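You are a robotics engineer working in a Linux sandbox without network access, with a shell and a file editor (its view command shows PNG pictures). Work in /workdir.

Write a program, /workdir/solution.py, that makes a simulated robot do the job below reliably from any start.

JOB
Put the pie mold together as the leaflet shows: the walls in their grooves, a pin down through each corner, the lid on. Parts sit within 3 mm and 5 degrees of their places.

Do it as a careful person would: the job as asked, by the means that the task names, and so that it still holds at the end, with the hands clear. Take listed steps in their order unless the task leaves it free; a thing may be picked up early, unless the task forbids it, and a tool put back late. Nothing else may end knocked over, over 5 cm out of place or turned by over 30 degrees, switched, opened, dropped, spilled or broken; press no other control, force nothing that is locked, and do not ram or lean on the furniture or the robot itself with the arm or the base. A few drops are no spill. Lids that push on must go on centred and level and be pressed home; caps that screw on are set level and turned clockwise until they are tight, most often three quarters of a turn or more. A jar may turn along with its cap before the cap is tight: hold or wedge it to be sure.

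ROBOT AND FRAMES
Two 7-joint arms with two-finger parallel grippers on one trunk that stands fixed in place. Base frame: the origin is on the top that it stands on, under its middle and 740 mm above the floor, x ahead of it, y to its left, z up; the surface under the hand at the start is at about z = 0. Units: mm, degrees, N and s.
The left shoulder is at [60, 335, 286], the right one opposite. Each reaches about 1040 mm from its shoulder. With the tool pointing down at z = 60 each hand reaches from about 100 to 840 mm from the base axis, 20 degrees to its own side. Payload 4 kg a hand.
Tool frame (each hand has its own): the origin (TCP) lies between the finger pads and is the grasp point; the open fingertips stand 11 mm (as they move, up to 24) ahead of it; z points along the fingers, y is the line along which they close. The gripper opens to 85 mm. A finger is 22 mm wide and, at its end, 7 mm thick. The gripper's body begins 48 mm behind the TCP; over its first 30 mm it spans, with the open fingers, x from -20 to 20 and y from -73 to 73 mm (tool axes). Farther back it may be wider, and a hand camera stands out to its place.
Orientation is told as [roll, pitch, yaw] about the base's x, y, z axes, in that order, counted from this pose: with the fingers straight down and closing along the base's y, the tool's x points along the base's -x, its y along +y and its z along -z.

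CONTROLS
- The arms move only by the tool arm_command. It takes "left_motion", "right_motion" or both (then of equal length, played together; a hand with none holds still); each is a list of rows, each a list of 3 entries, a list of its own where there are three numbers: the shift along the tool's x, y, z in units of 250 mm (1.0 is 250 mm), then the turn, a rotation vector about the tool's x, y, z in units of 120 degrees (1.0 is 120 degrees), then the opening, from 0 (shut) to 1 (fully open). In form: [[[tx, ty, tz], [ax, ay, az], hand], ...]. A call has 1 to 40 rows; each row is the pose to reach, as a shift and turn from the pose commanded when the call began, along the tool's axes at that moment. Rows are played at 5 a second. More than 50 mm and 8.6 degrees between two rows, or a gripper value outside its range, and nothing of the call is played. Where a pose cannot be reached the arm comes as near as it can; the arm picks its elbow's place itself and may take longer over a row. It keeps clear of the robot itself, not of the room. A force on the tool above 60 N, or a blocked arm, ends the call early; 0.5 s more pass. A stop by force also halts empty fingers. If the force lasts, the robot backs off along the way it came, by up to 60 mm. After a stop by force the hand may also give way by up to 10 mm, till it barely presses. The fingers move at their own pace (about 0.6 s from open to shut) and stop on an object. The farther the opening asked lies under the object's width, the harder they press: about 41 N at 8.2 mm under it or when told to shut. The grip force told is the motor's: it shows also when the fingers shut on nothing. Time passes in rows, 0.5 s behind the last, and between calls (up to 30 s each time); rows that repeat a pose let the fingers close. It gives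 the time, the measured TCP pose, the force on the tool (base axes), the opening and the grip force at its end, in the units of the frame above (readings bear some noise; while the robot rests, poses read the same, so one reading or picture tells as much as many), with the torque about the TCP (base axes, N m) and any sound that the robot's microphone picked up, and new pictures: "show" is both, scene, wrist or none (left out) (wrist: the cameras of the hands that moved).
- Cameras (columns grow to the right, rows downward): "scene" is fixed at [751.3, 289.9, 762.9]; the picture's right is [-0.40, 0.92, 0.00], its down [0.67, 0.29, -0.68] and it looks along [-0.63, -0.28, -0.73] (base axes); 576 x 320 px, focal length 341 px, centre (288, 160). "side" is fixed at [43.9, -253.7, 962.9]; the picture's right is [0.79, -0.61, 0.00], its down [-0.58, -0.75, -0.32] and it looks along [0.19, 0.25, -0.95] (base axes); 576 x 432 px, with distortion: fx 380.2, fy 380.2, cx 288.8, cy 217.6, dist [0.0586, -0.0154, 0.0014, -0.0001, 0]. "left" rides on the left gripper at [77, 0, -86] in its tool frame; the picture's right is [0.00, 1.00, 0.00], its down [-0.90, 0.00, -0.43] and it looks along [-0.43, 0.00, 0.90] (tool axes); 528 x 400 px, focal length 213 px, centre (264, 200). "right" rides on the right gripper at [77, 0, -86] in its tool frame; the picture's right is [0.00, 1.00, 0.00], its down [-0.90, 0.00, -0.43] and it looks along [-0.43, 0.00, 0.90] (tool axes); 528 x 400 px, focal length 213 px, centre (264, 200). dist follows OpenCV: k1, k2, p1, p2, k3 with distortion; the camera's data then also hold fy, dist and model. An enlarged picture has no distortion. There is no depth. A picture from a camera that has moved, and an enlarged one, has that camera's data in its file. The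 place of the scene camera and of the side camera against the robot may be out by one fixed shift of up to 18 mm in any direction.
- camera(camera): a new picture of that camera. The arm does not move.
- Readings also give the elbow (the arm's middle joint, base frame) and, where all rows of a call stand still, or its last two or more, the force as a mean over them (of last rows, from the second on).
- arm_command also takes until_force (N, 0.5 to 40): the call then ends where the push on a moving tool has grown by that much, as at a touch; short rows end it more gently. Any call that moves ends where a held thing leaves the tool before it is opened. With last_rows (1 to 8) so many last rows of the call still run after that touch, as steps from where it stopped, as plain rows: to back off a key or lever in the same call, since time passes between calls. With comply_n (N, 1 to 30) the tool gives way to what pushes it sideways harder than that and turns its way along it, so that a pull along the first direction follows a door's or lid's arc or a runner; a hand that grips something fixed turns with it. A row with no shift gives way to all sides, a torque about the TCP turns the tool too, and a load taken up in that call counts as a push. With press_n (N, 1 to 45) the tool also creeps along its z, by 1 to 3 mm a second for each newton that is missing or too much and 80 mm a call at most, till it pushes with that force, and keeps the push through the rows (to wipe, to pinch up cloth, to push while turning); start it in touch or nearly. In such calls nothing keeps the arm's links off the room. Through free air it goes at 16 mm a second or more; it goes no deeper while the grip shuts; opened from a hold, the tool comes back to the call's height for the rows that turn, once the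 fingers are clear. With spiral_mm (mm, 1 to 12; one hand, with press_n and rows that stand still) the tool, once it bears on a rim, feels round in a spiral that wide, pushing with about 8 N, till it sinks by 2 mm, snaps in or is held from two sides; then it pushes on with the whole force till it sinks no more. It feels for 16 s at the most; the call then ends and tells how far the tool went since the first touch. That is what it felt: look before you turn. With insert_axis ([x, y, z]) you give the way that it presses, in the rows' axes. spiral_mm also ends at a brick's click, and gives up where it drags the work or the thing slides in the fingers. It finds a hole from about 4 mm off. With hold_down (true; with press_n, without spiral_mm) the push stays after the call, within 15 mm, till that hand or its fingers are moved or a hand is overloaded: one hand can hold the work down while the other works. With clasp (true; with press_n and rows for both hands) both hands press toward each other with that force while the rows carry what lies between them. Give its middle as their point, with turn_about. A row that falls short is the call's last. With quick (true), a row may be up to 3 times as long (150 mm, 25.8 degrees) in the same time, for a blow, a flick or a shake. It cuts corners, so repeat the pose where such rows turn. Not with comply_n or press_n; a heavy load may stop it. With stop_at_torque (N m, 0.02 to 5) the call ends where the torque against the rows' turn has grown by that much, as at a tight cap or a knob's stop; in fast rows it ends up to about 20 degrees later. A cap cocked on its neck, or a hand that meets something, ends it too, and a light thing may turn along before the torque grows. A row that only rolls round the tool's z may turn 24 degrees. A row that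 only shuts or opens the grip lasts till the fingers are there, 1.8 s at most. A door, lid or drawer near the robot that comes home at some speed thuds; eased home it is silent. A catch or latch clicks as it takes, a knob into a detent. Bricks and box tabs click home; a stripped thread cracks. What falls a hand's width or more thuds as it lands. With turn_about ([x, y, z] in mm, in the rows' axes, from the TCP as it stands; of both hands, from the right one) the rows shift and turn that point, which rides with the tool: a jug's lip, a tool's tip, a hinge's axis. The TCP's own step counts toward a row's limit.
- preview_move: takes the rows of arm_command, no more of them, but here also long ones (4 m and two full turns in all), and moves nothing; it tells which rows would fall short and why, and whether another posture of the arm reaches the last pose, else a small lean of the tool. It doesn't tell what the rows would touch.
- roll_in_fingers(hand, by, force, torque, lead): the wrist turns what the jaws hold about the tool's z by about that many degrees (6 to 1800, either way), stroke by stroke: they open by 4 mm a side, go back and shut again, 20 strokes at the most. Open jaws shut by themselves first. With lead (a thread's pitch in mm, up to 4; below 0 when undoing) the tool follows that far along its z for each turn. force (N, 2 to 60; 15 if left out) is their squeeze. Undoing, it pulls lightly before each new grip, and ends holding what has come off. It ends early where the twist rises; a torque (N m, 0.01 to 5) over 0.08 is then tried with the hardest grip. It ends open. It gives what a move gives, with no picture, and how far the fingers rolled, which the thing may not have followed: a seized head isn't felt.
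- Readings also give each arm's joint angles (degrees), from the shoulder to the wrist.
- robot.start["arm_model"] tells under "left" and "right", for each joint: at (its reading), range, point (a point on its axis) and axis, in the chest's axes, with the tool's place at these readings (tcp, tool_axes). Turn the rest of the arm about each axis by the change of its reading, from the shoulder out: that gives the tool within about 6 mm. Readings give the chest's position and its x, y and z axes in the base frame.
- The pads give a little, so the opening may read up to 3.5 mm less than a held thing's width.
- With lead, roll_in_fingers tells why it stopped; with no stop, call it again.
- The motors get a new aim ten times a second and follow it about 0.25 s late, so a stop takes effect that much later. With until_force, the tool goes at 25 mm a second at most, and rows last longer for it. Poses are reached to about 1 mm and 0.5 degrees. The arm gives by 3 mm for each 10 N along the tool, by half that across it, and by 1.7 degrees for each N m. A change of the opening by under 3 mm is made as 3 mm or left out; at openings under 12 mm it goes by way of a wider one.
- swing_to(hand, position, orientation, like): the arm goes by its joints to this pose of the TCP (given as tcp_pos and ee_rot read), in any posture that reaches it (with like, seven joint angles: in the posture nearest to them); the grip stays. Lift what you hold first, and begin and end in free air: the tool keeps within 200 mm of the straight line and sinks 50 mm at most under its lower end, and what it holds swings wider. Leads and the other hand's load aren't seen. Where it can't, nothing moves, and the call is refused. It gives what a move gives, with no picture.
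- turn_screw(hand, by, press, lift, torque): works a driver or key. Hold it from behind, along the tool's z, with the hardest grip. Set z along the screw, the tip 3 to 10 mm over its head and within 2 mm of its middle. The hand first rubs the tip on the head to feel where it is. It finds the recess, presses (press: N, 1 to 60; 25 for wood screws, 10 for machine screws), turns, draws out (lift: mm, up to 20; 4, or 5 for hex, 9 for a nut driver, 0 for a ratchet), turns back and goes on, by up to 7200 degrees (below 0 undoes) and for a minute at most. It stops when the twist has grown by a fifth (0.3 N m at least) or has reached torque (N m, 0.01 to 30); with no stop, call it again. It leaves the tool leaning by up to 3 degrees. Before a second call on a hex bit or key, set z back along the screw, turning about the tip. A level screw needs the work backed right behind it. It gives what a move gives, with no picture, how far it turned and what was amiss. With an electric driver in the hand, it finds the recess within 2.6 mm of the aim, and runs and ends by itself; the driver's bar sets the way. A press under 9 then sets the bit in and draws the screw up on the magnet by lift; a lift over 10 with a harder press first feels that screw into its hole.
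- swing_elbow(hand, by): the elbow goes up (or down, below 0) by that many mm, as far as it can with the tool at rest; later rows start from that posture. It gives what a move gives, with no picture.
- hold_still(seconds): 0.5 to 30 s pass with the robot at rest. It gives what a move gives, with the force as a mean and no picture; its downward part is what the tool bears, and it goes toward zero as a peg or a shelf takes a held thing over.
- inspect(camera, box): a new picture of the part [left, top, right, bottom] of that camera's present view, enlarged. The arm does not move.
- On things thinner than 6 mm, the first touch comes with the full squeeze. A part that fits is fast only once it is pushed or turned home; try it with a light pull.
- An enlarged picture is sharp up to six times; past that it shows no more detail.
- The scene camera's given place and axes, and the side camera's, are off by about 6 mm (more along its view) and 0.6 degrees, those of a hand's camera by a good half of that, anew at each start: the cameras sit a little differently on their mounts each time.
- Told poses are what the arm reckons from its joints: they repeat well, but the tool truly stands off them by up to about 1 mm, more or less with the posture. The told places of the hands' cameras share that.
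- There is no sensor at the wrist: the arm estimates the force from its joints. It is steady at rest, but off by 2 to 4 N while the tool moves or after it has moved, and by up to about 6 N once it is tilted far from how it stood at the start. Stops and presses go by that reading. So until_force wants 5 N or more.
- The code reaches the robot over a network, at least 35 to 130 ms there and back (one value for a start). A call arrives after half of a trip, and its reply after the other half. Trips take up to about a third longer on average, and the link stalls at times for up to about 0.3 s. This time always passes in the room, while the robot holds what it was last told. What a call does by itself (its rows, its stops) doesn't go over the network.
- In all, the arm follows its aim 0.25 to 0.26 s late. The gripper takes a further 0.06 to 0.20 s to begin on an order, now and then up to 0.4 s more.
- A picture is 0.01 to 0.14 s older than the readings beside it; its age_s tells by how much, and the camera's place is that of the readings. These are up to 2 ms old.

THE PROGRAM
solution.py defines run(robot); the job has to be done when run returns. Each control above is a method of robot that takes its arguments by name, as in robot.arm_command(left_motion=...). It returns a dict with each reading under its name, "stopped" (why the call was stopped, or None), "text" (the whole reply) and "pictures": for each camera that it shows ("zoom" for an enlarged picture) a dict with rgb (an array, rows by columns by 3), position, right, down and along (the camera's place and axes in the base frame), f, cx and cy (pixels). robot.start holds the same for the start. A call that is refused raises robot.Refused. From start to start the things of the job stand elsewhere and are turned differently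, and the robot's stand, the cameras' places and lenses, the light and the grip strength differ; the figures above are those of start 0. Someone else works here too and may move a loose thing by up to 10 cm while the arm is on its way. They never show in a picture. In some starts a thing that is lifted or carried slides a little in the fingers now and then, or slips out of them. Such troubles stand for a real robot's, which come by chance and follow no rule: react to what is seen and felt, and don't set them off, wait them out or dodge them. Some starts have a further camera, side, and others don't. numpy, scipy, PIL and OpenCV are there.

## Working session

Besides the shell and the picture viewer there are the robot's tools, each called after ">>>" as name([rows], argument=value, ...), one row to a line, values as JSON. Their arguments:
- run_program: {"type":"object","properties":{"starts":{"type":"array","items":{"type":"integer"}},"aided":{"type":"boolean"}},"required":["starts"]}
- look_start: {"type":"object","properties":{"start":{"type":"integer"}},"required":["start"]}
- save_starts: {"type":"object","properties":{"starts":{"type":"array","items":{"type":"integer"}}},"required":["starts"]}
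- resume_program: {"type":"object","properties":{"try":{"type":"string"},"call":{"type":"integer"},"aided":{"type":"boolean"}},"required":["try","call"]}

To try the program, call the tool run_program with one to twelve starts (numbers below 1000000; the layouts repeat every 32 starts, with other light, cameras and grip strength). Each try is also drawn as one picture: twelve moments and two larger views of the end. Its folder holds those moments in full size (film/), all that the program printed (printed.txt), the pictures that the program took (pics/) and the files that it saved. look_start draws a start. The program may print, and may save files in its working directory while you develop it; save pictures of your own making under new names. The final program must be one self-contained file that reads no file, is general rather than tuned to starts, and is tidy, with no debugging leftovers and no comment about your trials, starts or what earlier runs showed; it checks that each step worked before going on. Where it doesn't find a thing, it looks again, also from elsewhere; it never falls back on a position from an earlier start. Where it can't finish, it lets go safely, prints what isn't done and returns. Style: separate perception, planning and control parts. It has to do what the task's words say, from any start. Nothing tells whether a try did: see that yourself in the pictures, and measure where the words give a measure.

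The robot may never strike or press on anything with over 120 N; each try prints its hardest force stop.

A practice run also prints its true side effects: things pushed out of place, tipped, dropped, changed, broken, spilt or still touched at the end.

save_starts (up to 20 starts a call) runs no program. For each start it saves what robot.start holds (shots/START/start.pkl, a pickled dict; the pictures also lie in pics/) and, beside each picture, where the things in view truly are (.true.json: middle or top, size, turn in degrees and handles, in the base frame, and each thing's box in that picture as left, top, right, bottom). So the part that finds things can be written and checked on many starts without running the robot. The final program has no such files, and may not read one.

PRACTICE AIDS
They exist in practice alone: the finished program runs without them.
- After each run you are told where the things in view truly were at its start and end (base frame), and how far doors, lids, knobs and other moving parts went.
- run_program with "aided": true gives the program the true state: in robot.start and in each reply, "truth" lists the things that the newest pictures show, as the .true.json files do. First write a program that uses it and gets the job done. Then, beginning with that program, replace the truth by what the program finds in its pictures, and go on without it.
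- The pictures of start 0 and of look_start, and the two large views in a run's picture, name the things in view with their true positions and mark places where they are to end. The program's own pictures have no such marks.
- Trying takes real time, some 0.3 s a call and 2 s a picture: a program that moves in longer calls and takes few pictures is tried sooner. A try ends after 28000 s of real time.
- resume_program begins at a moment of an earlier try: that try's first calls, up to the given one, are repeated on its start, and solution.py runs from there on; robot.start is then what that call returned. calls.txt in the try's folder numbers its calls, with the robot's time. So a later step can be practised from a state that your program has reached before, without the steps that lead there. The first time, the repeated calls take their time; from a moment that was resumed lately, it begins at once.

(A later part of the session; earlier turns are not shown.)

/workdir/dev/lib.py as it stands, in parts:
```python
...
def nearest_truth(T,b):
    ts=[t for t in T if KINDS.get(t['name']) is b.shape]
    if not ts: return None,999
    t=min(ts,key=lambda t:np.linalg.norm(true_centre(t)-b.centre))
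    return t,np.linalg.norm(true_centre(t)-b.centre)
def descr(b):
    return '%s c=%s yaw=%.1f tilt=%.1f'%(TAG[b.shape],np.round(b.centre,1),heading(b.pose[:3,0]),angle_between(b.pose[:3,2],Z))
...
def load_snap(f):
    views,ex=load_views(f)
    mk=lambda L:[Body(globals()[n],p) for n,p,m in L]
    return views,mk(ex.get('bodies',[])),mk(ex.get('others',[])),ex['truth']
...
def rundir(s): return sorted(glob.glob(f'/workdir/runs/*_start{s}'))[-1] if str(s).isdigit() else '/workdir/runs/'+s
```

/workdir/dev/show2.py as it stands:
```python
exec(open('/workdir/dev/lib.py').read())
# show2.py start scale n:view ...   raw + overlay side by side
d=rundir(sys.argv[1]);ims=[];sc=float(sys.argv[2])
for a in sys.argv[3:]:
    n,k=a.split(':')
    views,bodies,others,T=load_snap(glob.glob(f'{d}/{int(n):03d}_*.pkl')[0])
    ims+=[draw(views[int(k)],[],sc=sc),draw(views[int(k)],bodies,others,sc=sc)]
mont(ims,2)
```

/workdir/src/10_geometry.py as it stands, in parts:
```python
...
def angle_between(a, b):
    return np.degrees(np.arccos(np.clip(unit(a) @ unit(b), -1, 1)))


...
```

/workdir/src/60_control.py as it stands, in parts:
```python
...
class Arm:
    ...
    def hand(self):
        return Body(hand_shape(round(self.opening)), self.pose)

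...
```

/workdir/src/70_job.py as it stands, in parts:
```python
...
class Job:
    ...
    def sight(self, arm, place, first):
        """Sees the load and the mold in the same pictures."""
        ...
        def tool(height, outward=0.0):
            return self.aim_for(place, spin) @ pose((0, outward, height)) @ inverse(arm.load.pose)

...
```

View /workdir/dev/m.png

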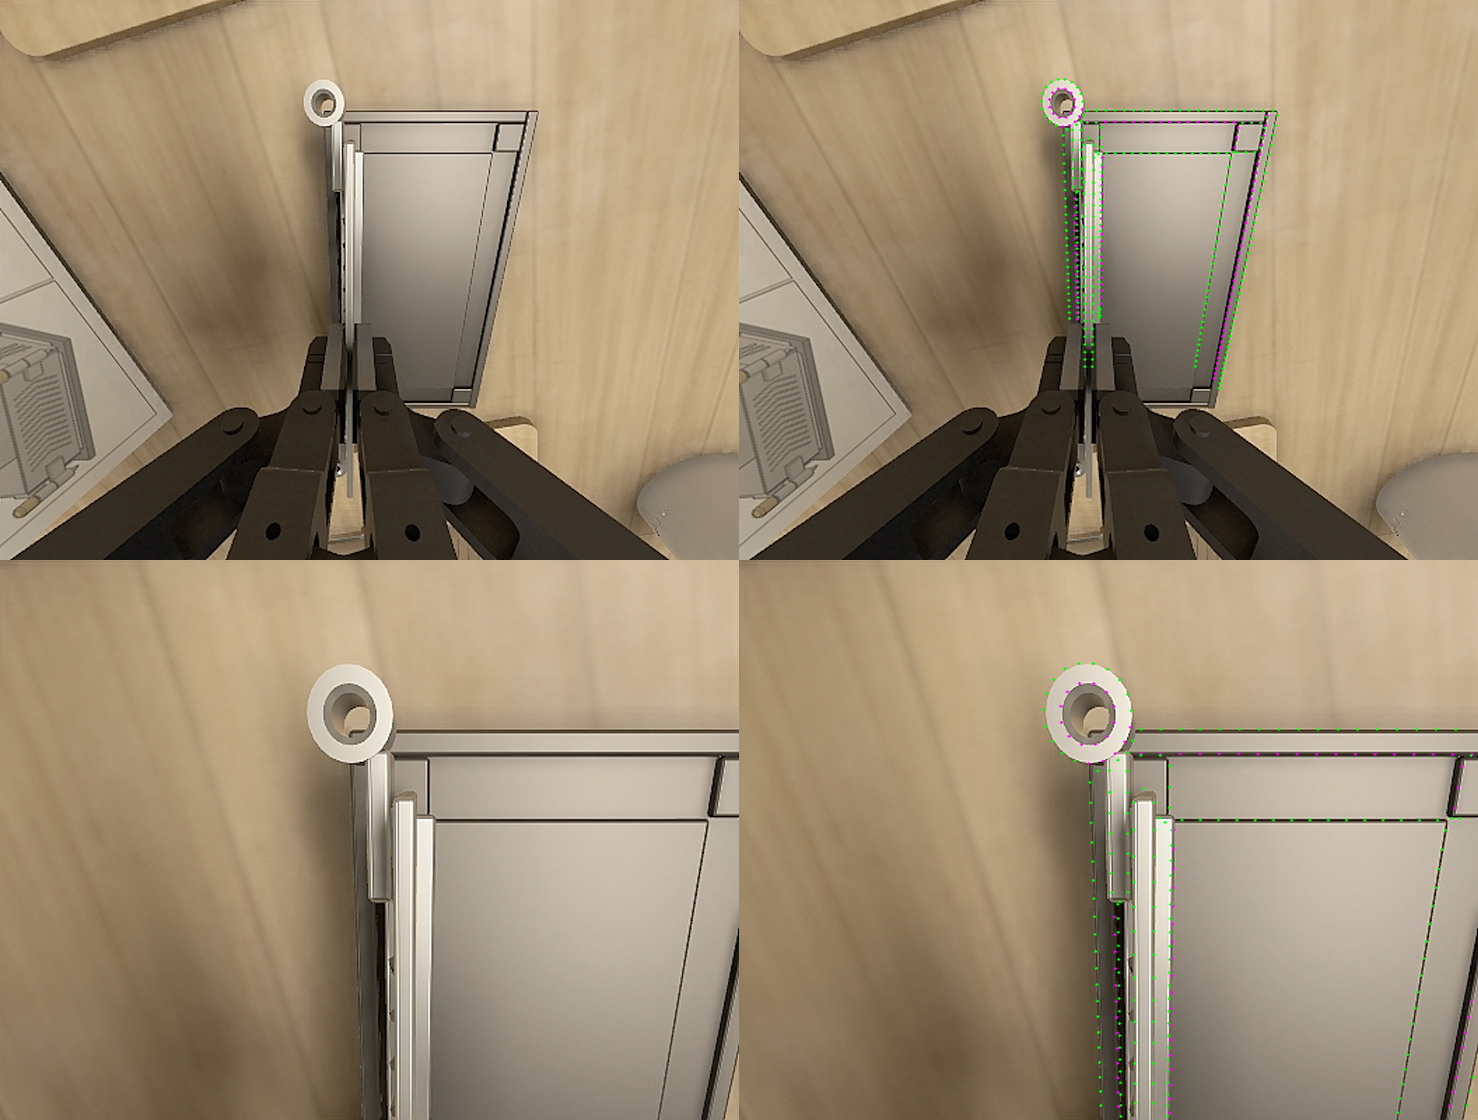

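```bash
cd /workdir && cat > dev/t1.py <<'EOF'
exec(open('/workdir/dev/lib.py').read())
d=rundir(sys.argv[1])
for f in sorted(glob.glob(d+'/*sight.pkl'))[:int(sys.argv[2])]:
    views,bodies,others,T=load_snap(f);b=bodies[0]
    t,_=nearest_truth(T,b);tb,_=nearest_truth(T,bodies[1]);tool=views[0].shot.hand[0].pose
    print(f[-13:-10],descr(b),'| true',t['centre'],t['yaw'],t['tilt'],'| d',b.centre-t['centre'],'base d',bodies[1].centre-tb['centre'],'tool tilt %.1f'%angle_between(tool[:3,2],-Z))
print(t)
EOF
python dev/t1.py 0 16
```

```text
004 long c=[293.3  80.6 134.2] yaw=-104.2 tilt=1.3 | true [294.0, 82.0, 129.0] 76.0 0 | d [-0.72 -1.44  5.21] base d [-1.48 -2.26  0.41] tool tilt 0.3
005 long c=[294.7  80.4  46. ] yaw=-103.9 tilt=0.6 | true [295.0, 82.0, 42.0] 76.0 1 | d [-0.32 -1.62  4.02] base d [-0.43 -1.74  0.22] tool tilt 1.5
006 long c=[294.9  81.2 132.6] yaw=-103.7 tilt=0.6 | true [295.0, 82.0, 129.0] 76.0 1 | d [-0.14 -0.85  3.58] base d [-1.43 -2.21  0.18] tool tilt 2.2
007 long c=[293.9  82.1  45.1] yaw=-103.3 tilt=0.7 | true [294.0, 83.0, 37.0] 77.0 0 | d [-0.12 -0.86  8.12] base d [-1.12 -1.85  0.18] tool tilt 2.9
008 long c=[292.7  81.6 132.8] yaw=-103.4 tilt=1.0 | true [293.0, 83.0, 125.0] 77.0 1 | d [-0.26 -1.37  7.81] base d [-1.3  -2.23 -0.23] tool tilt 3.5
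009 long c=[292.1  80.6  47.9] yaw=-103.1 tilt=1.1 | true [292.0, 82.0, 40.0] 77.0 2 | d [ 0.08 -1.4   7.9 ] base d [-0.61 -1.03 -0.15] tool tilt 4.8
013 long c=[212.9 100.2 132.4] yaw=76.7 tilt=0.5 | true [214.0, 102.0, 134.0] -103.0 0 | d [-1.06 -1.81 -1.59] base d [-0.69 -1.23  0.07] tool tilt 20.2
014 long c=[212.2 102.2  46.4] yaw=76.6 tilt=0.4 | true [213.0, 104.0, 48.0] -103.0 0 | d [-0.77 -1.79 -1.59] base d [-0.3  -1.47  0.08] tool tilt 20.4
018 short c=[236.8   9.4 132.4] yaw=167.6 tilt=0.5 | true [235.0, 12.0, 131.0] -13.0 1 | d [ 1.83 -2.57  1.44] base d [-0.01 -1.94 -0.56] tool tilt 1.0
019 short c=[235.4  11.6  83. ] yaw=167.1 tilt=0.9 | true [234.0, 14.0, 81.0] -14.0 1 | d [ 1.42 -2.41  2.05] base d [ 0.66 -2.4  -0.27] tool tilt 1.5
020 short c=[236.2  14.4  44.4] yaw=167.3 tilt=0.8 | true [235.0, 17.0, 42.0] -13.0 1 | d [ 1.23 -2.56  2.4 ] base d [ 0.47 -1.97 -0.3 ] tool tilt 1.3
021 short c=[235.9  12.3 132.6] yaw=167.0 tilt=0.4 | true [234.0, 15.0, 131.0] -14.0 0 | d [ 1.89 -2.72  1.55] base d [-0.14 -2.44 -0.06] tool tilt 1.0
022 short c=[235.7  12.9  85.1] yaw=166.9 tilt=0.6 | true [234.0, 15.0, 83.0] -14.0 1 | d [ 1.65 -2.11  2.09] base d [-0.   -2.42 -0.64] tool tilt 1.3
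023 short c=[235.1  14.7  43.3] yaw=167.4 tilt=1.8 | true [233.0, 17.0, 37.0] -14.0 0 | d [ 2.11 -2.34  6.35] base d [ 1.27 -1.21 -0.2 ] tool tilt 1.3
024 short c=[235.1  14.3 132.1] yaw=166.3 tilt=1.0 | true [234.0, 17.0, 127.0] -15.0 1 | d [ 1.1  -2.7   5.05] base d [ 0.34 -2.03 -0.26] tool tilt 0.9
025 short c=[233.8  14.3  84.7] yaw=165.6 tilt=1.2 | true [233.0, 17.0, 80.0] -15.0 1 | d [ 0.85 -2.67  4.65] base d [ 0.28 -1.86 -0.26] tool tilt 0.8
{'name': 'short mold wall', 'centre': [233.0, 17.0, 80.0], 'size': [101.0, 20.0, 66.0], 'yaw': -15.0, 'tilt': 1, 'foot_top_z': [46.0, 114.0]}
```

```bash
cd /workdir && python dev/show2.py 0 1.4 20:1 23:1; grep -v "snap\|travel\|^left_\|^right_\|stopped" runs/013_start0/log.txt | cut -c1-170 | sed -n 52,112p
```

```text
 164  29    left -2.6
 177  30   misfit long 0.68 [291.9  82.3  36.3] yaw=-103.3 lean=0.4 <[-0.1 -2.7 -0.7] -0 t0> [0.2 0.4 0.7]
 177  31 fit long 0.53 [293.  302.1  42.8] yaw=-179.7 lean=0.7 <[-2.  -1.9  1.8] 0 t0> left 3.0
 187  31   refresh long 0.61 [295.5 302.5  39.7] yaw=-179.9 lean=0.5 <[ 0.5 -1.5 -1.3] 0 t0>
 191  32   hover long 0.63 [296.  301.7  39.9] yaw=-179.7 lean=0.9 <[ 1.  -2.3 -1.1] 0 t0>
 191  32   final long 0.60 [295.6 302.5  39.8] yaw=-180.0 lean=0.3 <[ 0.6 -1.5 -1.2] 0 t0>
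 197  32    feel False [-0.  -0.3 -0.8] [-0.2 -0.7  0.3]
 199  32   grip left 2.9 [-0.1  1.1  0.5]
 206  33    load 0.70 0.70 [ 0.8  0.5 -0.9 -0.2  0.6  0.2]
 206  33    mold 0.69 base 0.00 [251.3  92.8   4.1] yaw=76.7 lean=0.4 <[-0.7 -1.2  0.1] -0 t0> rel [-2.42 -1.37 95.38  0.4   0.03  0.  ]
 211  33    feel False [-0.   0.5  0.1] [ 0.6 -0.1 -0.2]
 218  33    load 0.71 0.71 [ 1.1  0.6 -0.9 -0.2  0.7  0.3]
 218  34    mold 0.68 base 0.00 [251.7  92.5   4.1] yaw=76.6 lean=0.4 <[-0.3 -1.5  0.1] -0 t0> rel [ 0.14  0.39  9.52  0.66  0.14 -0.05]
 222  34    settled [ 0.03  0.51  0.12  0.41 -0.28  0.43]
 223  34    feel False [-0.4 -0.3 -0.4] [-0.4  0.6  0.9]
 224  34    wiggle [ 0.3 -0.3 -0.3] [-1.5  0.5 -1.4]
lef
 225  34    feel True [ 0.1 -0.   2. ] [-0.5 -0.2 -0.5]
 225  34    left -1.0
 238  35   misfit long 0.66 [293.1  83.5  36.1] yaw=-103.2 lean=0.4 <[ 0.1 -2.5 -0.9] -0 t0> [ 0.3 -0.1  0.7]
 238  35   misfit long 0.72 [214.  101.3  36.9] yaw=77.1 lean=1.0 <[ 1.  -2.7 -0.1] 0 t0> [0.2 0.1 0.7]
 238  35 fit short 0.52 [ 262.4 -288.7   33.9] yaw=-159.8 lean=1.1 <[-1.6  0.3  0.9] 0 t0> left 1.9
 246  36   refresh short 0.62 [ 265.3 -290.9   34.5] yaw=-159.6 lean=0.2 <[ 1.3 -1.9  1.5] 0 t0>
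 251  37   hover short 0.61 [ 265.9 -290.8   33.9] yaw=-159.8 lean=1.1 <[ 1.9 -1.8  0.9] 0 t0>
 251  37   final short 0.64 [ 265.6 -290.9   34.1] yaw=-159.7 lean=0.4 <[ 1.6 -1.9  1.1] 0 t0>
 257  37    feel False [-0.3  0.1 -0.6] [-0.4 -0.6  0.2]
 259  37   grip left 2.9 [-0.2 -0.2  0.1]
 265  37    load 0.70 0.70 [ 2.1  2.4  0.  -0.5  0.6 -0.4]
 265  38    mold 0.69 base 0.00 [253.   93.1   3.4] yaw=76.9 lean=0.9 <[-0.  -1.9 -0.6] -0 t0> rel [-4.77 -1.49 96.14 -0.5   0.45  0.73]
 270  38    feel False [-0.6 -0.  -0. ] [ 0.5 -0.6  0. ]
 277  38    load 0.69 0.69 [ 2.3  2.4  0.8 -0.5  0.4 -0.7]
 277  38    mold 0.72 base 0.00 [253.7  92.6   3.7] yaw=77.0 lean=0.6 <[ 0.7 -2.4 -0.3] 0 t0> rel [-2.45  0.62 46.44  0.35 -0.17  0.1 ]
 282  38    feel False [-0.1 -0.1 -0.5] [ 0.8 -0.7  0.9]
 289  39    load 0.66 0.65 [ 2.2  2.5  1.3 -0.5  0.4 -0.6]
 289  39    mold 0.73 base 0.00 [253.5  93.    3.7] yaw=76.8 lean=0.5 <[ 0.5 -2.  -0.3] -0 t0> rel [ 0.01 -0.56  7.57  0.29 -0.26  0.43]
 293  39    settled [ 0.84 -0.22  0.18  0.11  0.17 -0.07]
 294  39    feel True [ 0.4 -0.1  0.7] [-0.3 -1.3  1.9]
 295  39    wiggle [0.4 0.4 0.6] [ 0.6 -1.1  2.5]
 296  39    feel False [0.4 0.4 0.5] [ 0.6 -1.2  2.7]
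 297  39    wiggle [-0.5  0.3  0.7] [-0.9 -1.6  3.1]
 298  39    feel True [-0.7  0.4  5.2] [-0.6 -1.5  0.3]
 298  39    left 2.2
 299  39    feel False [ 0.8 -0.2 -0.1] [ 0.9 -0.5 -2.9]
 305  40    load 0.71 0.72 [ 2.1  2.3  1.5 -0.5  0.5 -0.8]
 305  40    mold 0.71 base 0.00 [252.9  93.6   3.9] yaw=76.6 lean=0.8 <[-0.1 -2.4 -0.1] 1 t0> rel [-2.92 -0.62 95.37 -0.45 -0.21  0.34]
 310  40    feel False [ 0.4  0.1 -0.1] [ 0.3 -0.4  0.1]
 317  40    load 0.69 0.69 [ 2.6  2.3  1.7 -0.4  0.7 -0.7]
 317  41    mold 0.72 base 0.00 [253.   93.6   3.4] yaw=76.6 lean=0.7 <[-0.  -2.4 -0.6] 1 t0> rel [-2.36 -0.85 48.55 -0.12  0.07  0.3 ]
 322  41    feel True [-0.7 -0.7  4.4] [-0.1  0.2  1. ]
 323  41    wiggle [ 1.2  0.6 -0.5] [ 0.2  0.6 -1.4]
 324  41    feel False [0.1 0.6 0.2] [0.9 1.  0.2]
 331  41    load 0.65 0.67 [ 2.1  3.   3.1 -0.9 -0.6 -1. ]
 331  42    mold 0.73 base 0.00 [253.3  93.8   3.8] yaw=76.6 lean=0.5 <[ 1.3 -1.2 -0.2] 1 t0> rel [-0.96  0.47  6.38  1.27  0.14  0.85]
 335  42    settled [ 0.29  0.25 -0.09 -0.03  0.08  0.14]
 336  42    feel True [ 0.2 -0.4  5.1] [-0.5 -0.3  0.1]
 337  42    wiggle [-0.4 -0.2  1.5] [-0.4 -1.7  3.1]
 338  42    feel True [-0.5 -0.1  5.1] [ 0.4 -2.5  1. ]
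 339  42    wiggle [-0.4  0.2  1.3] [-1.   0.   2.3]
 340  42    feel False [-0.2 -0.   4.7] [-0.3  0.   9.1]
 341  42    wiggle [ 0.1 -0.5  4.6] [-1.3  0.2 12.5]
 342  42    feel True [-0.3 -0.2  9.2] [ 0.8 -1.   1.3]
```

View /workdir/dev/m.png

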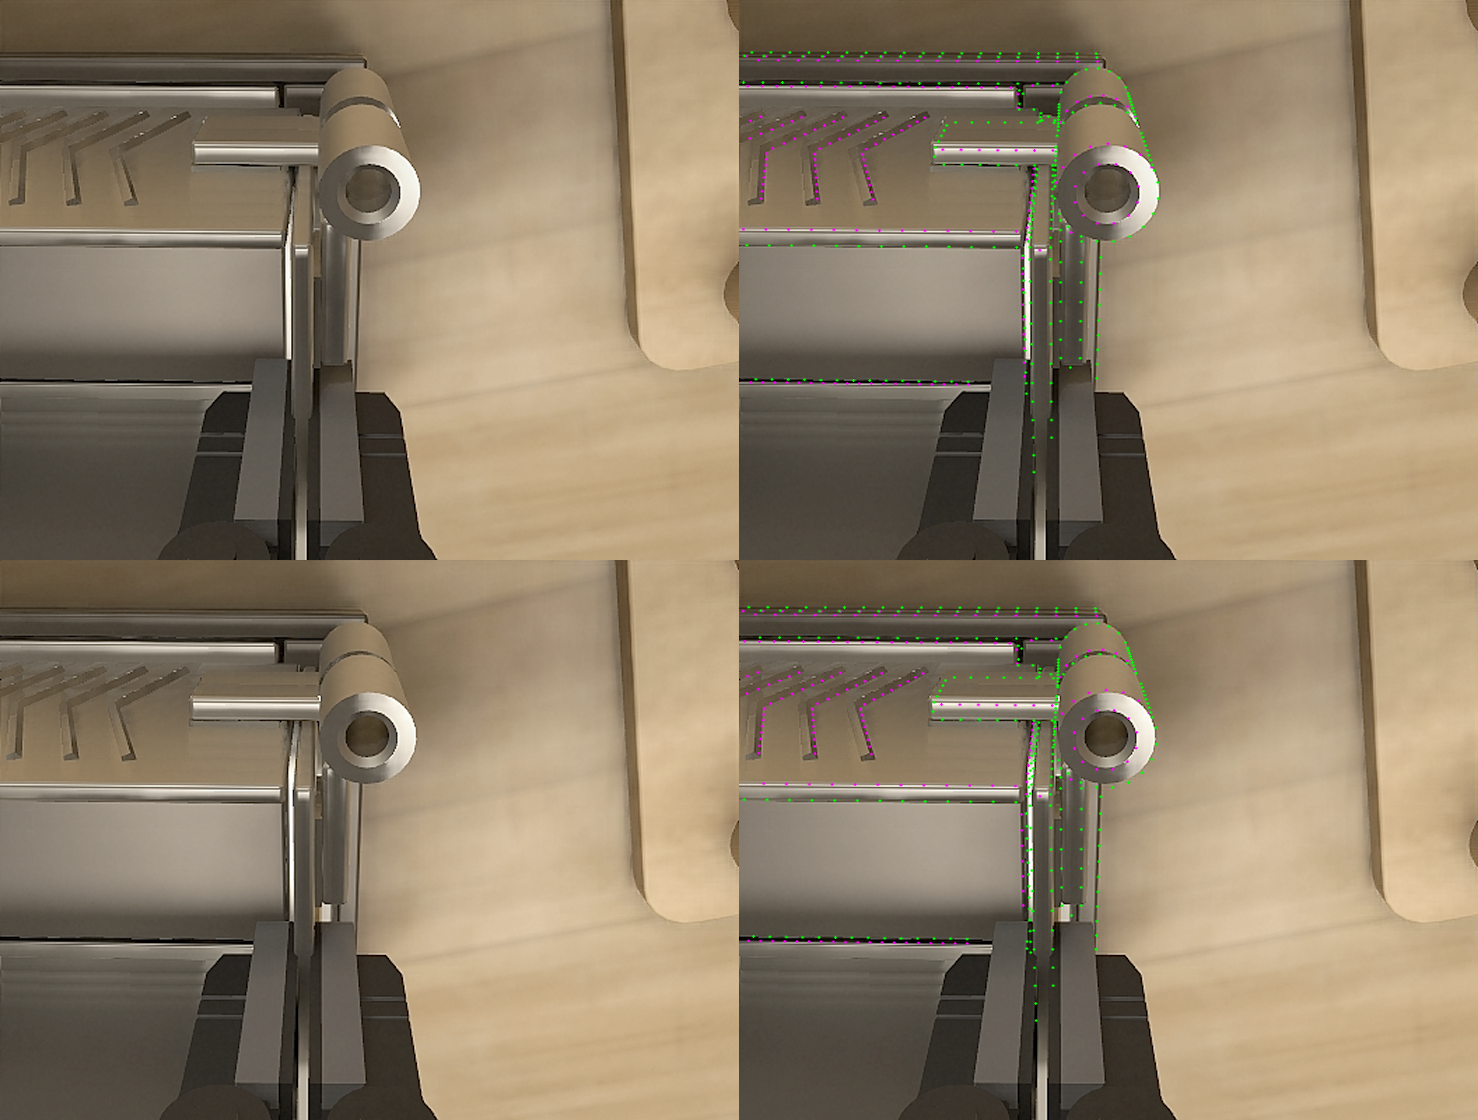

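```bash
cd /workdir && ls . src dev runs && wc -l src/*.py && cat src/00_head.py src/10_geometry.py src/20_parts.py
```

```text
.:
dev
pics
runs
shots
solution.py
src
start0

dev:
S.pkl
build.py
c1.py
c2.py
common.py
d1.py
d2.py
d3.py
d4.py
dump.py
e1.py
ed.py
ex.py
f1.py
f2.py
f3.py
f4.py
f5.py
f6.py
g.py
l2.py
lay.py
lib.py
m.png
m0.py
m1.png
m1.py
m2.py
meas.py
mont.py
mounts.pkl
o_b0_0.png
o_b0_1.png
o_b0_2.png
o_b1_0.png
o_b1_1.png
o_b1_2.png
o_b2_0.png
o_b2_1.png
o_b2_2.png
o_b3_0.png
o_b3_1.png
o_b3_2.png
o_b4_0.png
o_b4_1.png
o_b4_2.png
o_lid0_0.png
o_lid0_1.png
o_lid0_2.png
o_lid1_0.png
o_lid1_1.png
o_lid1_2.png
o_lid2_0.png
o_lid2_1.png
o_lid2_2.png
o_lid3_0.png
o_lid3_1.png
o_lid3_2.png
o_lw0_0.png
o_lw0_1.png
o_lw0_2.png
o_lw1_0.png
o_lw1_1.png
o_lw1_2.png
o_lw2_0.png
o_lw2_1.png
o_lw2_2.png
o_lw3_0.png
o_lw3_1.png
o_lw3_2.png
o_lw4_0.png
o_lw4_1.png
o_lw4_2.png
o_lw5_0.png
o_lw5_1.png
o_lw5_2.png
o_pin0_0.png
o_pin1_0.png
o_sw0_0.png
o_sw1_0.png
o_sw2_0.png
o_sw3_0.png
o_sw4_0.png
r_lw.png
r_sw.png
show.py
show2.py
t1.py
v1.py
v2.py
v3.py
x_cal.py

runs:
003_start0
004_start0
005_start0
006_start0
007_start0
008_start0
009_start12
009_start17
009_start18
009_start19
009_start2
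009_start25
009_start28
009_start3
009_start31
009_start5
009_start7
009_start9
010_start0
011_start0
012_start0
012_start10
012_start13
012_start16
012_start4
012_start6
013_start0

src:
00_head.py
10_geometry.py
20_parts.py
30_vision.py
40_search.py
45_table.py
50_arm.py
55_plan.py
60_control.py
70_job.py
90_dev.py
   10 src/00_head.py
  209 src/10_geometry.py
  114 src/20_parts.py
  210 src/30_vision.py
  292 src/40_search.py
  141 src/45_table.py
   64 src/50_arm.py
  251 src/55_plan.py
  246 src/60_control.py
  328 src/70_job.py
   43 src/90_dev.py
 1908 total
"""Puts the pie mold together: long walls, short walls, four corner pins, then the lid."""

import functools
import itertools

import cv2
import numpy as np
from scipy.spatial.transform import Rotation


# ======================================================================================
# Geometry: poses are 4 x 4 matrices, lengths are mm, angles are degrees
# ======================================================================================

X, Y, Z = np.eye(3)
TOOL_DOWN = np.diag([-1.0, 1.0, -1.0])


def unit(v):
    v = np.asarray(v, float)
    return v / np.maximum(np.linalg.norm(v, axis=-1, keepdims=True), 1e-9)


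def turn(axis, angle):
    return Rotation.from_rotvec(unit(axis) * angle, degrees=True).as_matrix()


def pose(position=(0, 0, 0), axes=np.eye(3)):
    matrix = np.eye(4)
    matrix[:3, :3], matrix[:3, 3] = axes, position
    return matrix


def inverse(matrix):
    axes = matrix[:3, :3].T
    return pose(-axes @ matrix[:3, 3], axes)


def apply(matrix, points):
    return np.asarray(points, float) @ matrix[:3, :3].T + matrix[:3, 3]


def shifted(matrix, shift):
    return pose(matrix[:3, 3] + shift, matrix[:3, :3])


def twisted(matrix, twist):
    """The pose after a shift and a turn about its own origin, both along the base's axes."""
    axes = Rotation.from_rotvec(twist[3:], degrees=True).as_matrix()
    return pose(matrix[:3, 3] + twist[:3], axes @ matrix[:3, :3])


def twisted_about(matrix, twist, pivot):
    return twisted(pose(pivot), twist) @ shifted(matrix, -pivot)


def backed_off(tool, distance):
    return tool @ pose(-distance * Z)


def level(matrix):
    """The pose set flat on the table."""
    return pose(matrix[:3, 3] * [1, 1, 0], turn(Z, heading(matrix[:3, 0])))


def twist_between(first, second):
    spin = Rotation.from_matrix(second[:3, :3] @ first[:3, :3].T).as_rotvec(degrees=True)
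    return np.concatenate([second[:3, 3] - first[:3, 3], spin])


def gap(first, second):
    """How far two poses are apart: (mm, degrees)."""
    twist = twist_between(first, second)
    return np.linalg.norm(twist[:3]), np.linalg.norm(twist[3:])


def angle_between(a, b):
    return np.degrees(np.arccos(np.clip(unit(a) @ unit(b), -1, 1)))


def heading(vector):
    return np.degrees(np.arctan2(vector[1], vector[0]))


def cross_matrix(v):
    return np.array([[0, -v[2], v[1]], [v[2], 0, -v[0]], [-v[1], v[0], 0]])


def carry_over(source, target):
    """The matrix that takes a twist about the point source to the same motion about target."""
    matrix = np.eye(6)
    matrix[:3, 3:] = -cross_matrix(target - source) * np.pi / 180
    return matrix


class Shape:
    """A rigid thing made of boxes (x0, x1, y0, y1, z0, z1) and upright rods (x, y, radius, z0, z1).

    circles (x, y, radius, z, facing) and strokes (start, end, facing) are lines drawn on its faces.
    """

    def __init__(self, boxes=(), rods=(), circles=(), strokes=(), bevel=0.5, rod_bevels=None, spacing=3.0):
        boxes = np.array(boxes, float).reshape(-1, 3, 2)
        self.low, self.high = boxes.min(2), boxes.max(2)
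        self.rods = np.array(rods, float).reshape(-1, 5)
        self.spacing = spacing
        rod_bevels = rod_bevels or [(0.0, 0.0)] * len(self.rods)
        edges = []
        for low, high in zip(self.low, self.high):
            edges += self._box_edges(low, high, bevel)
        for (x, y, radius, z0, z1), (lower, upper) in zip(self.rods, rod_bevels):
            edges += [self._circle(x, y, radius, z0, -1, lower), self._circle(x, y, radius, z1, 1, upper)]
        edges += [self._circle(*circle) for circle in circles]
        edges += [self._line(np.array(a, float), np.array(b, float), facing, facing, 0.0) for a, b, facing in strokes]
        edges = np.vstack(edges)
        self.bounds = np.array([edges[:, :3].min(0), edges[:, :3].max(0)])
        self.skeleton = edges[:, :3]
        self.rod_bevels = rod_bevels
        self.edges = edges[self.distance(edges[:, :3] + 0.15 * (edges[:, 6:9] + edges[:, 9:12])) > 0.02]

    def _line(self, start, end, face_a, face_b, bevel):
        count = max(1, round(np.linalg.norm(end - start) / self.spacing))
        points = start + np.outer((np.arange(count) + 0.5) / count, end - start)
        rest = np.concatenate([unit(end - start), face_a, face_b, [bevel]])
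        return np.hstack([points, np.tile(rest, (count, 1))])

    def _box_edges(self, low, high, bevel):
        lines = []
        for along in range(3):
            first, second = (along + 1) % 3, (along + 2) % 3
            for side_a, side_b in itertools.product((-1, 1), repeat=2):
                start = low.copy()
                start[first] = high[first] if side_a > 0 else low[first]
                start[second] = high[second] if side_b > 0 else low[second]
                end = start.copy()
                end[along] = high[along]
                lines.append(self._line(start, end, side_a * np.eye(3)[first], side_b * np.eye(3)[second], bevel))
        return lines

    def _circle(self, x, y, radius, z, facing, bevel=None):
        count = max(12, round(3 * np.pi * radius / self.spacing))
        angles = (np.arange(count) + 0.5) * 2 * np.pi / count
        radial = np.stack([np.cos(angles), np.sin(angles), np.zeros(count)], 1)
        face = np.tile(facing * Z, (count, 1))
        return np.hstack([[x, y, z] + radius * radial, np.cross(Z, radial), face,
                          face if bevel is None else radial, np.full((count, 1), bevel or 0.0)])

    @property
    def centre(self):
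        return self.bounds.mean(0)

    @property
    def radius(self):
        return np.linalg.norm(self.bounds[1] - self.bounds[0]) / 2

    def cloud(self):
        """Points all over the surface."""
        def span(start, end):
            return np.linspace(start, end, 2 + int((end - start) / (1.7 * self.spacing)))

        clouds = []
        for low, high in zip(self.low, self.high):
            grid = np.stack(np.meshgrid(*map(span, low, high)), -1).reshape(-1, 3)
            clouds.append(grid[((grid == low) | (grid == high)).any(1)])
        for x, y, radius, z0, z1 in self.rods:
            clouds += [self._circle(x, y, radius, z, 1)[:, :3] for z in span(z0, z1)]
        return np.vstack(clouds)

    def distance(self, points):
        """How far points of the shape's own frame lie outside it (below 0 inside)."""
        points = points[:, None]
        out = np.maximum(self.low - points, points - self.high)
        to_boxes = np.linalg.norm(np.maximum(out, 0), axis=2) + np.minimum(out.max(2), 0)
        radial = np.linalg.norm(points[..., :2] - self.rods[:, :2], axis=2) - self.rods[:, 2]
        axial = np.maximum(self.rods[:, 3] - points[..., 2], points[..., 2] - self.rods[:, 4])
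        to_rods = np.hypot(np.maximum(radial, 0), np.maximum(axial, 0)) + np.minimum(np.maximum(radial, axial), 0)
        return np.hstack([to_boxes, to_rods]).min(1, initial=1e3)

    def hides(self, points, eye):
        """Which of the points the shape hides from the eye (all in the shape's own frame)."""
        rays = eye - points
        rays = np.where(np.abs(rays) < 1e-6, 1e-6, rays)[:, None]
        points = points[:, None]
        a, b = (self.low - points) / rays, (self.high - points) / rays
        hidden = (np.maximum(np.minimum(a, b).max(2), 0) < np.minimum(np.maximum(a, b).min(2), 1)).any(1)
        offset = points[..., :2] - self.rods[:, :2]
        square = (rays[..., :2] ** 2).sum(2)
        middle = -(offset * rays[..., :2]).sum(2) / square
        half = np.sqrt(np.maximum(middle ** 2 - ((offset ** 2).sum(2) - self.rods[:, 2] ** 2) / square, 0))
        a, b = (self.rods[:, 3] - points[..., 2]) / rays[..., 2], (self.rods[:, 4] - points[..., 2]) / rays[..., 2]
        enter = np.maximum(np.maximum(middle - half, np.minimum(a, b)), 0)
        leave = np.minimum(np.minimum(middle + half, np.maximum(a, b)), 1)
        return hidden | (enter < leave).any(1)

    def outline(self, eye):
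        """The edges that the eye sees: points, their directions, and whether they are contours."""
        corner, along, face_a, face_b, bevel = np.split(self.edges, [3, 6, 9, 12], axis=1)
        sight = unit(eye - corner)
        front_a, front_b = (face_a * sight).sum(1) > 0.03, (face_b * sight).sum(1) > 0.03
        contour = front_a != front_b
        outward = unit(face_a + face_b)
        across = unit(np.cross(along, sight))
        across *= np.sign((across * outward).sum(1))[:, None]
        points = corner - bevel * (face_a + face_b) + bevel * np.where(contour[:, None], across, outward)
        keep = (front_a | front_b) & (np.abs((along * sight).sum(1)) < 0.97)
        found = [(points[keep], along[keep], contour[keep], (corner + 0.1 * outward)[keep])]
        for (x, y, radius, z0, z1), (lower, upper) in zip(self.rods, self.rod_bevels):
            offset = eye[:2] - [x, y]
            if np.linalg.norm(offset) > max(radius + 1, 0.2 * abs(eye[2] - z1)):
                heights = np.arange(z0 + lower + 1, z1 - upper - 0.5, self.spacing / 1.5)
                for side in (-1, 1):
                    angle = np.arctan2(offset[1], offset[0]) + side * np.arccos(radius / np.linalg.norm(offset))
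                    radial = np.array([np.cos(angle), np.sin(angle), 0])
                    line = [x, y, 0] + radius * radial + np.outer(heights, Z)
                    found.append((line, np.tile(Z, (len(line), 1)), np.ones(len(line), bool), line + 0.15 * radial))
        points, along, contour, probes = (np.concatenate(column) for column in zip(*found))
        seen = ~self.hides(probes, eye)
        return points[seen], along[seen], contour[seen]
# ======================================================================================
# The kit: shapes of the parts, and their places on the base
# ======================================================================================

WALL_HEIGHT, WALL_THICKNESS = 66.0, 2.5
GROOVE_FLOOR, BOARD_TOP = 4.0, 8.0
CORNER = np.array([84.25, 44.25])
PIN_LENGTH, PIN_SHAFT, PIN_HEAD_MIDDLE, PIN_HEAD_WIDTH = 68.0, 48.0, 58.0, 14.0
LID_HEIGHT, LID_LIP, KNOB_WIDTH = 32.0, 5.0, 23.5


def wall_shape(plate, foot, knuckle, knuckle_low, chevrons):
    """Origin under the middle of the foot, x along the wall, y out of the mold, z up."""
    boxes = [(-foot, foot, -5.7, 5.7, 0, 3.8), (-plate, plate, -1.25, 1.25, 3.8, WALL_HEIGHT)]
    rods, circles, strokes = [], [], []
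    for end in (-1, 1):
        boxes.append((end * (knuckle - 25.4), end * (knuckle - 5.5), 2.5, 5.1, knuckle_low + 1.9, knuckle_low + 17.7))
        rods.append((end * knuckle, 7.9, 6.1, knuckle_low, knuckle_low + 19.3))
        circles.append((end * knuckle, 7.9, 3.8, knuckle_low + 19.3, 1))
    for x in 8.0 * np.arange(-chevrons, chevrons + 1):
        strokes += [((x - 3, 1.6, 34), (x + 4.5, 1.6, z), Y) for z in (11, 57.5)]
    shape = Shape(boxes, rods, circles, strokes, bevel=0.4)
    shape.half_plate, shape.knuckle_top = plate, np.array([knuckle, 7.9, knuckle_low + 19.3])
    return shape


def base_shape():
    boxes = [(-87.5, 87.5, -47.5, 47.5, 0, GROOVE_FLOOR), (-70.2, 70.2, -29.8, 29.8, GROOVE_FLOOR, 8)]
    for side in (-1, 1):
        boxes += [(-87.5, 87.5, side * 42.7, side * 47.5, GROOVE_FLOOR, 8),
                  (side * 82.7, side * 87.5, -42.7, 42.7, GROOVE_FLOOR, 8)]
        boxes += [(side * 70.6, side * 82.7, end * 30.6, end * 42.7, GROOVE_FLOOR, 8) for end in (-1, 1)]
    return Shape(boxes, bevel=0.8, spacing=4.0)


LONG_WALL = wall_shape(74.4, 69.8, CORNER[0], 25.8, 6)
SHORT_WALL = wall_shape(37.6, 29.6, CORNER[1], 45.7, 1)
BASE = base_shape()
LID = Shape([(-78, 78, -38, 38, LID_LIP, 8), (-74.3, 74.3, -34, 34, 0, LID_LIP)],
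            [(0, 0, 6.5, 8, 16), (0, 0, KNOB_WIDTH / 2, 16, LID_HEIGHT)], bevel=0.8, rod_bevels=[(0, 0), (3, 3)])
PIN = Shape([], [(0, 0, 2.2, 0, PIN_SHAFT), (0, 0, PIN_HEAD_WIDTH / 2, PIN_SHAFT, PIN_LENGTH)],
            rod_bevels=[(2.0, 0), (0.5, 2.8)], spacing=1.5)
WALLS = (LONG_WALL, SHORT_WALL)
NAMES = {LONG_WALL: "long wall", SHORT_WALL: "short wall", PIN: "corner pin", LID: "lid"}

SOCKET = Shape([], [(0, 0, 10, 0, 26)], spacing=2.5)
LEAFLET = Shape([(-210, 210, -1.5, 1.5, 0, 297)], spacing=8.0)
EASEL = Shape([(-210, 210, 60, 195, 0, 100), (-210, 210, 110, 195, 100, 190)], spacing=12.0)
BACKDROP = Shape([(-420, 420, 235, 260, 0, 800)], spacing=20.0)


class Place:
    """Where a part belongs, in the frame of the mold's base; it may sit there turned by any of turns."""

    def __init__(self, shape, position, yaw=0.0, turns=(0,)):
        self.shape, self.pose, self.turns = shape, pose(position, turn(Z, yaw)), turns


PLACES = [
    *(Place(LONG_WALL, (0, side * 36.25, GROOVE_FLOOR), 90 - 90 * side) for side in (1, -1)),
    *(Place(SHORT_WALL, (side * 76.25, 0, GROOVE_FLOOR), -90 * side) for side in (1, -1)),
    *(Place(PIN, (*(CORNER * sides), GROOVE_FLOOR + SHORT_WALL.knuckle_top[2] - PIN_SHAFT), turns=range(0, 360, 30))
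      for sides in itertools.product((1, -1), repeat=2)),
    Place(LID, (0, 0, GROOVE_FLOOR + WALL_HEIGHT - LID_LIP), turns=(0, 180)),
]
MOLD_ROOM = Shape([(-92, 92, -52, 52, 0, 200)], spacing=8.0)


def assembly(places):
    """The base with parts in these places, as one shape."""
    boxes, rods = [], []
    for shape, where in [(BASE, np.eye(4)), *((place.shape, place.pose) for place in places)]:
        boxes += list(np.dstack([apply(where, shape.low), apply(where, shape.high)]))
        rods += [(*apply(where, (x, y, 0))[:2], radius, z0 + where[2, 3], z1 + where[2, 3]) for x, y, radius, z0, z1 in shape.rods]
    return Shape(boxes, rods, bevel=0.6, spacing=4.0)


# ======================================================================================
# The robot's own shapes
# ======================================================================================

FULL_OPENING, WRIST_BACK = 85.0, 309.5
ARM_FOOT = Shape([], [(0, 0, 52, 0, 200), (0, 0, 66, 200, 340)], spacing=15.0)
TRUNK = Shape([(-40, 70, -30, 30, 0, 130)], [(0, 0, 52, 0, 130), (-10, 0, 32, 130, 900)], spacing=15.0)


def open_fingers():
    """The lines that the hand's camera sees on the open fingers, in the tool frame."""
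    lines = [((11, 44.6, -24), (11, 44.6, 7)), ((11, 49.75, -24), (11, 49.75, 7)), ((-11.6, 43.3, -15), (-11.6, 43.3, 4)),
             ((-5, 43.3, 12.5), (5, 43.3, 12.5)), *3 * [((11, 45.2, z), (11, 49.2, z)) for z in (-25.85, 8.55)]]
    return Shape(strokes=[(*(np.array(line) * [1, side, 1]), X) for line in lines for side in (1, -1)], spacing=1.0)


OPEN_FINGERS = open_fingers()


def fingertip(opening):
    """How far ahead of the TCP the fingers end; they swing forward as they shut."""
    return -32.7 + np.sqrt(57.15 ** 2 - (opening / 2 - 5) ** 2)


@functools.lru_cache(maxsize=None)
def hand_shape(opening):
    """Fingers, linkage, palm, cameras and wrist in the tool frame."""
    inner, tip = opening / 2, fingertip(opening)
    boxes = [(-20, 20, -42, 42, -95, -48), (-54, -26, -18, 18, -122, -78),
             (38, 101, -22, 22, -128, -97), (88, 101, -22, 22, -97, -80), (36, 86, -44, 44, -181, -122)]
    for side in (-1, 1):
        boxes += [(-11, 11, side * inner, side * (inner + 7), tip - 37.5, tip),
                  (-9, 9, side * (inner + 7), side * (inner + 13.5), tip - 37.5, tip - 6),
                  (-19.5, 19.5, side * max(inner - 8, 0), side * (inner + 31), tip - 52, tip - 37.5),
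                  (-19.5, 19.5, side * max(inner - 25, 0), side * (0.55 * inner + 50), tip - 70, tip - 52),
                  (-14, 14, side * 20, side * (0.25 * inner + 63), -92, tip - 70)]
    return Shape(boxes, [(0, 0, 39, -260, -95), (0, 0, 50, -WRIST_BACK - 45, -260)], spacing=7.0)
```

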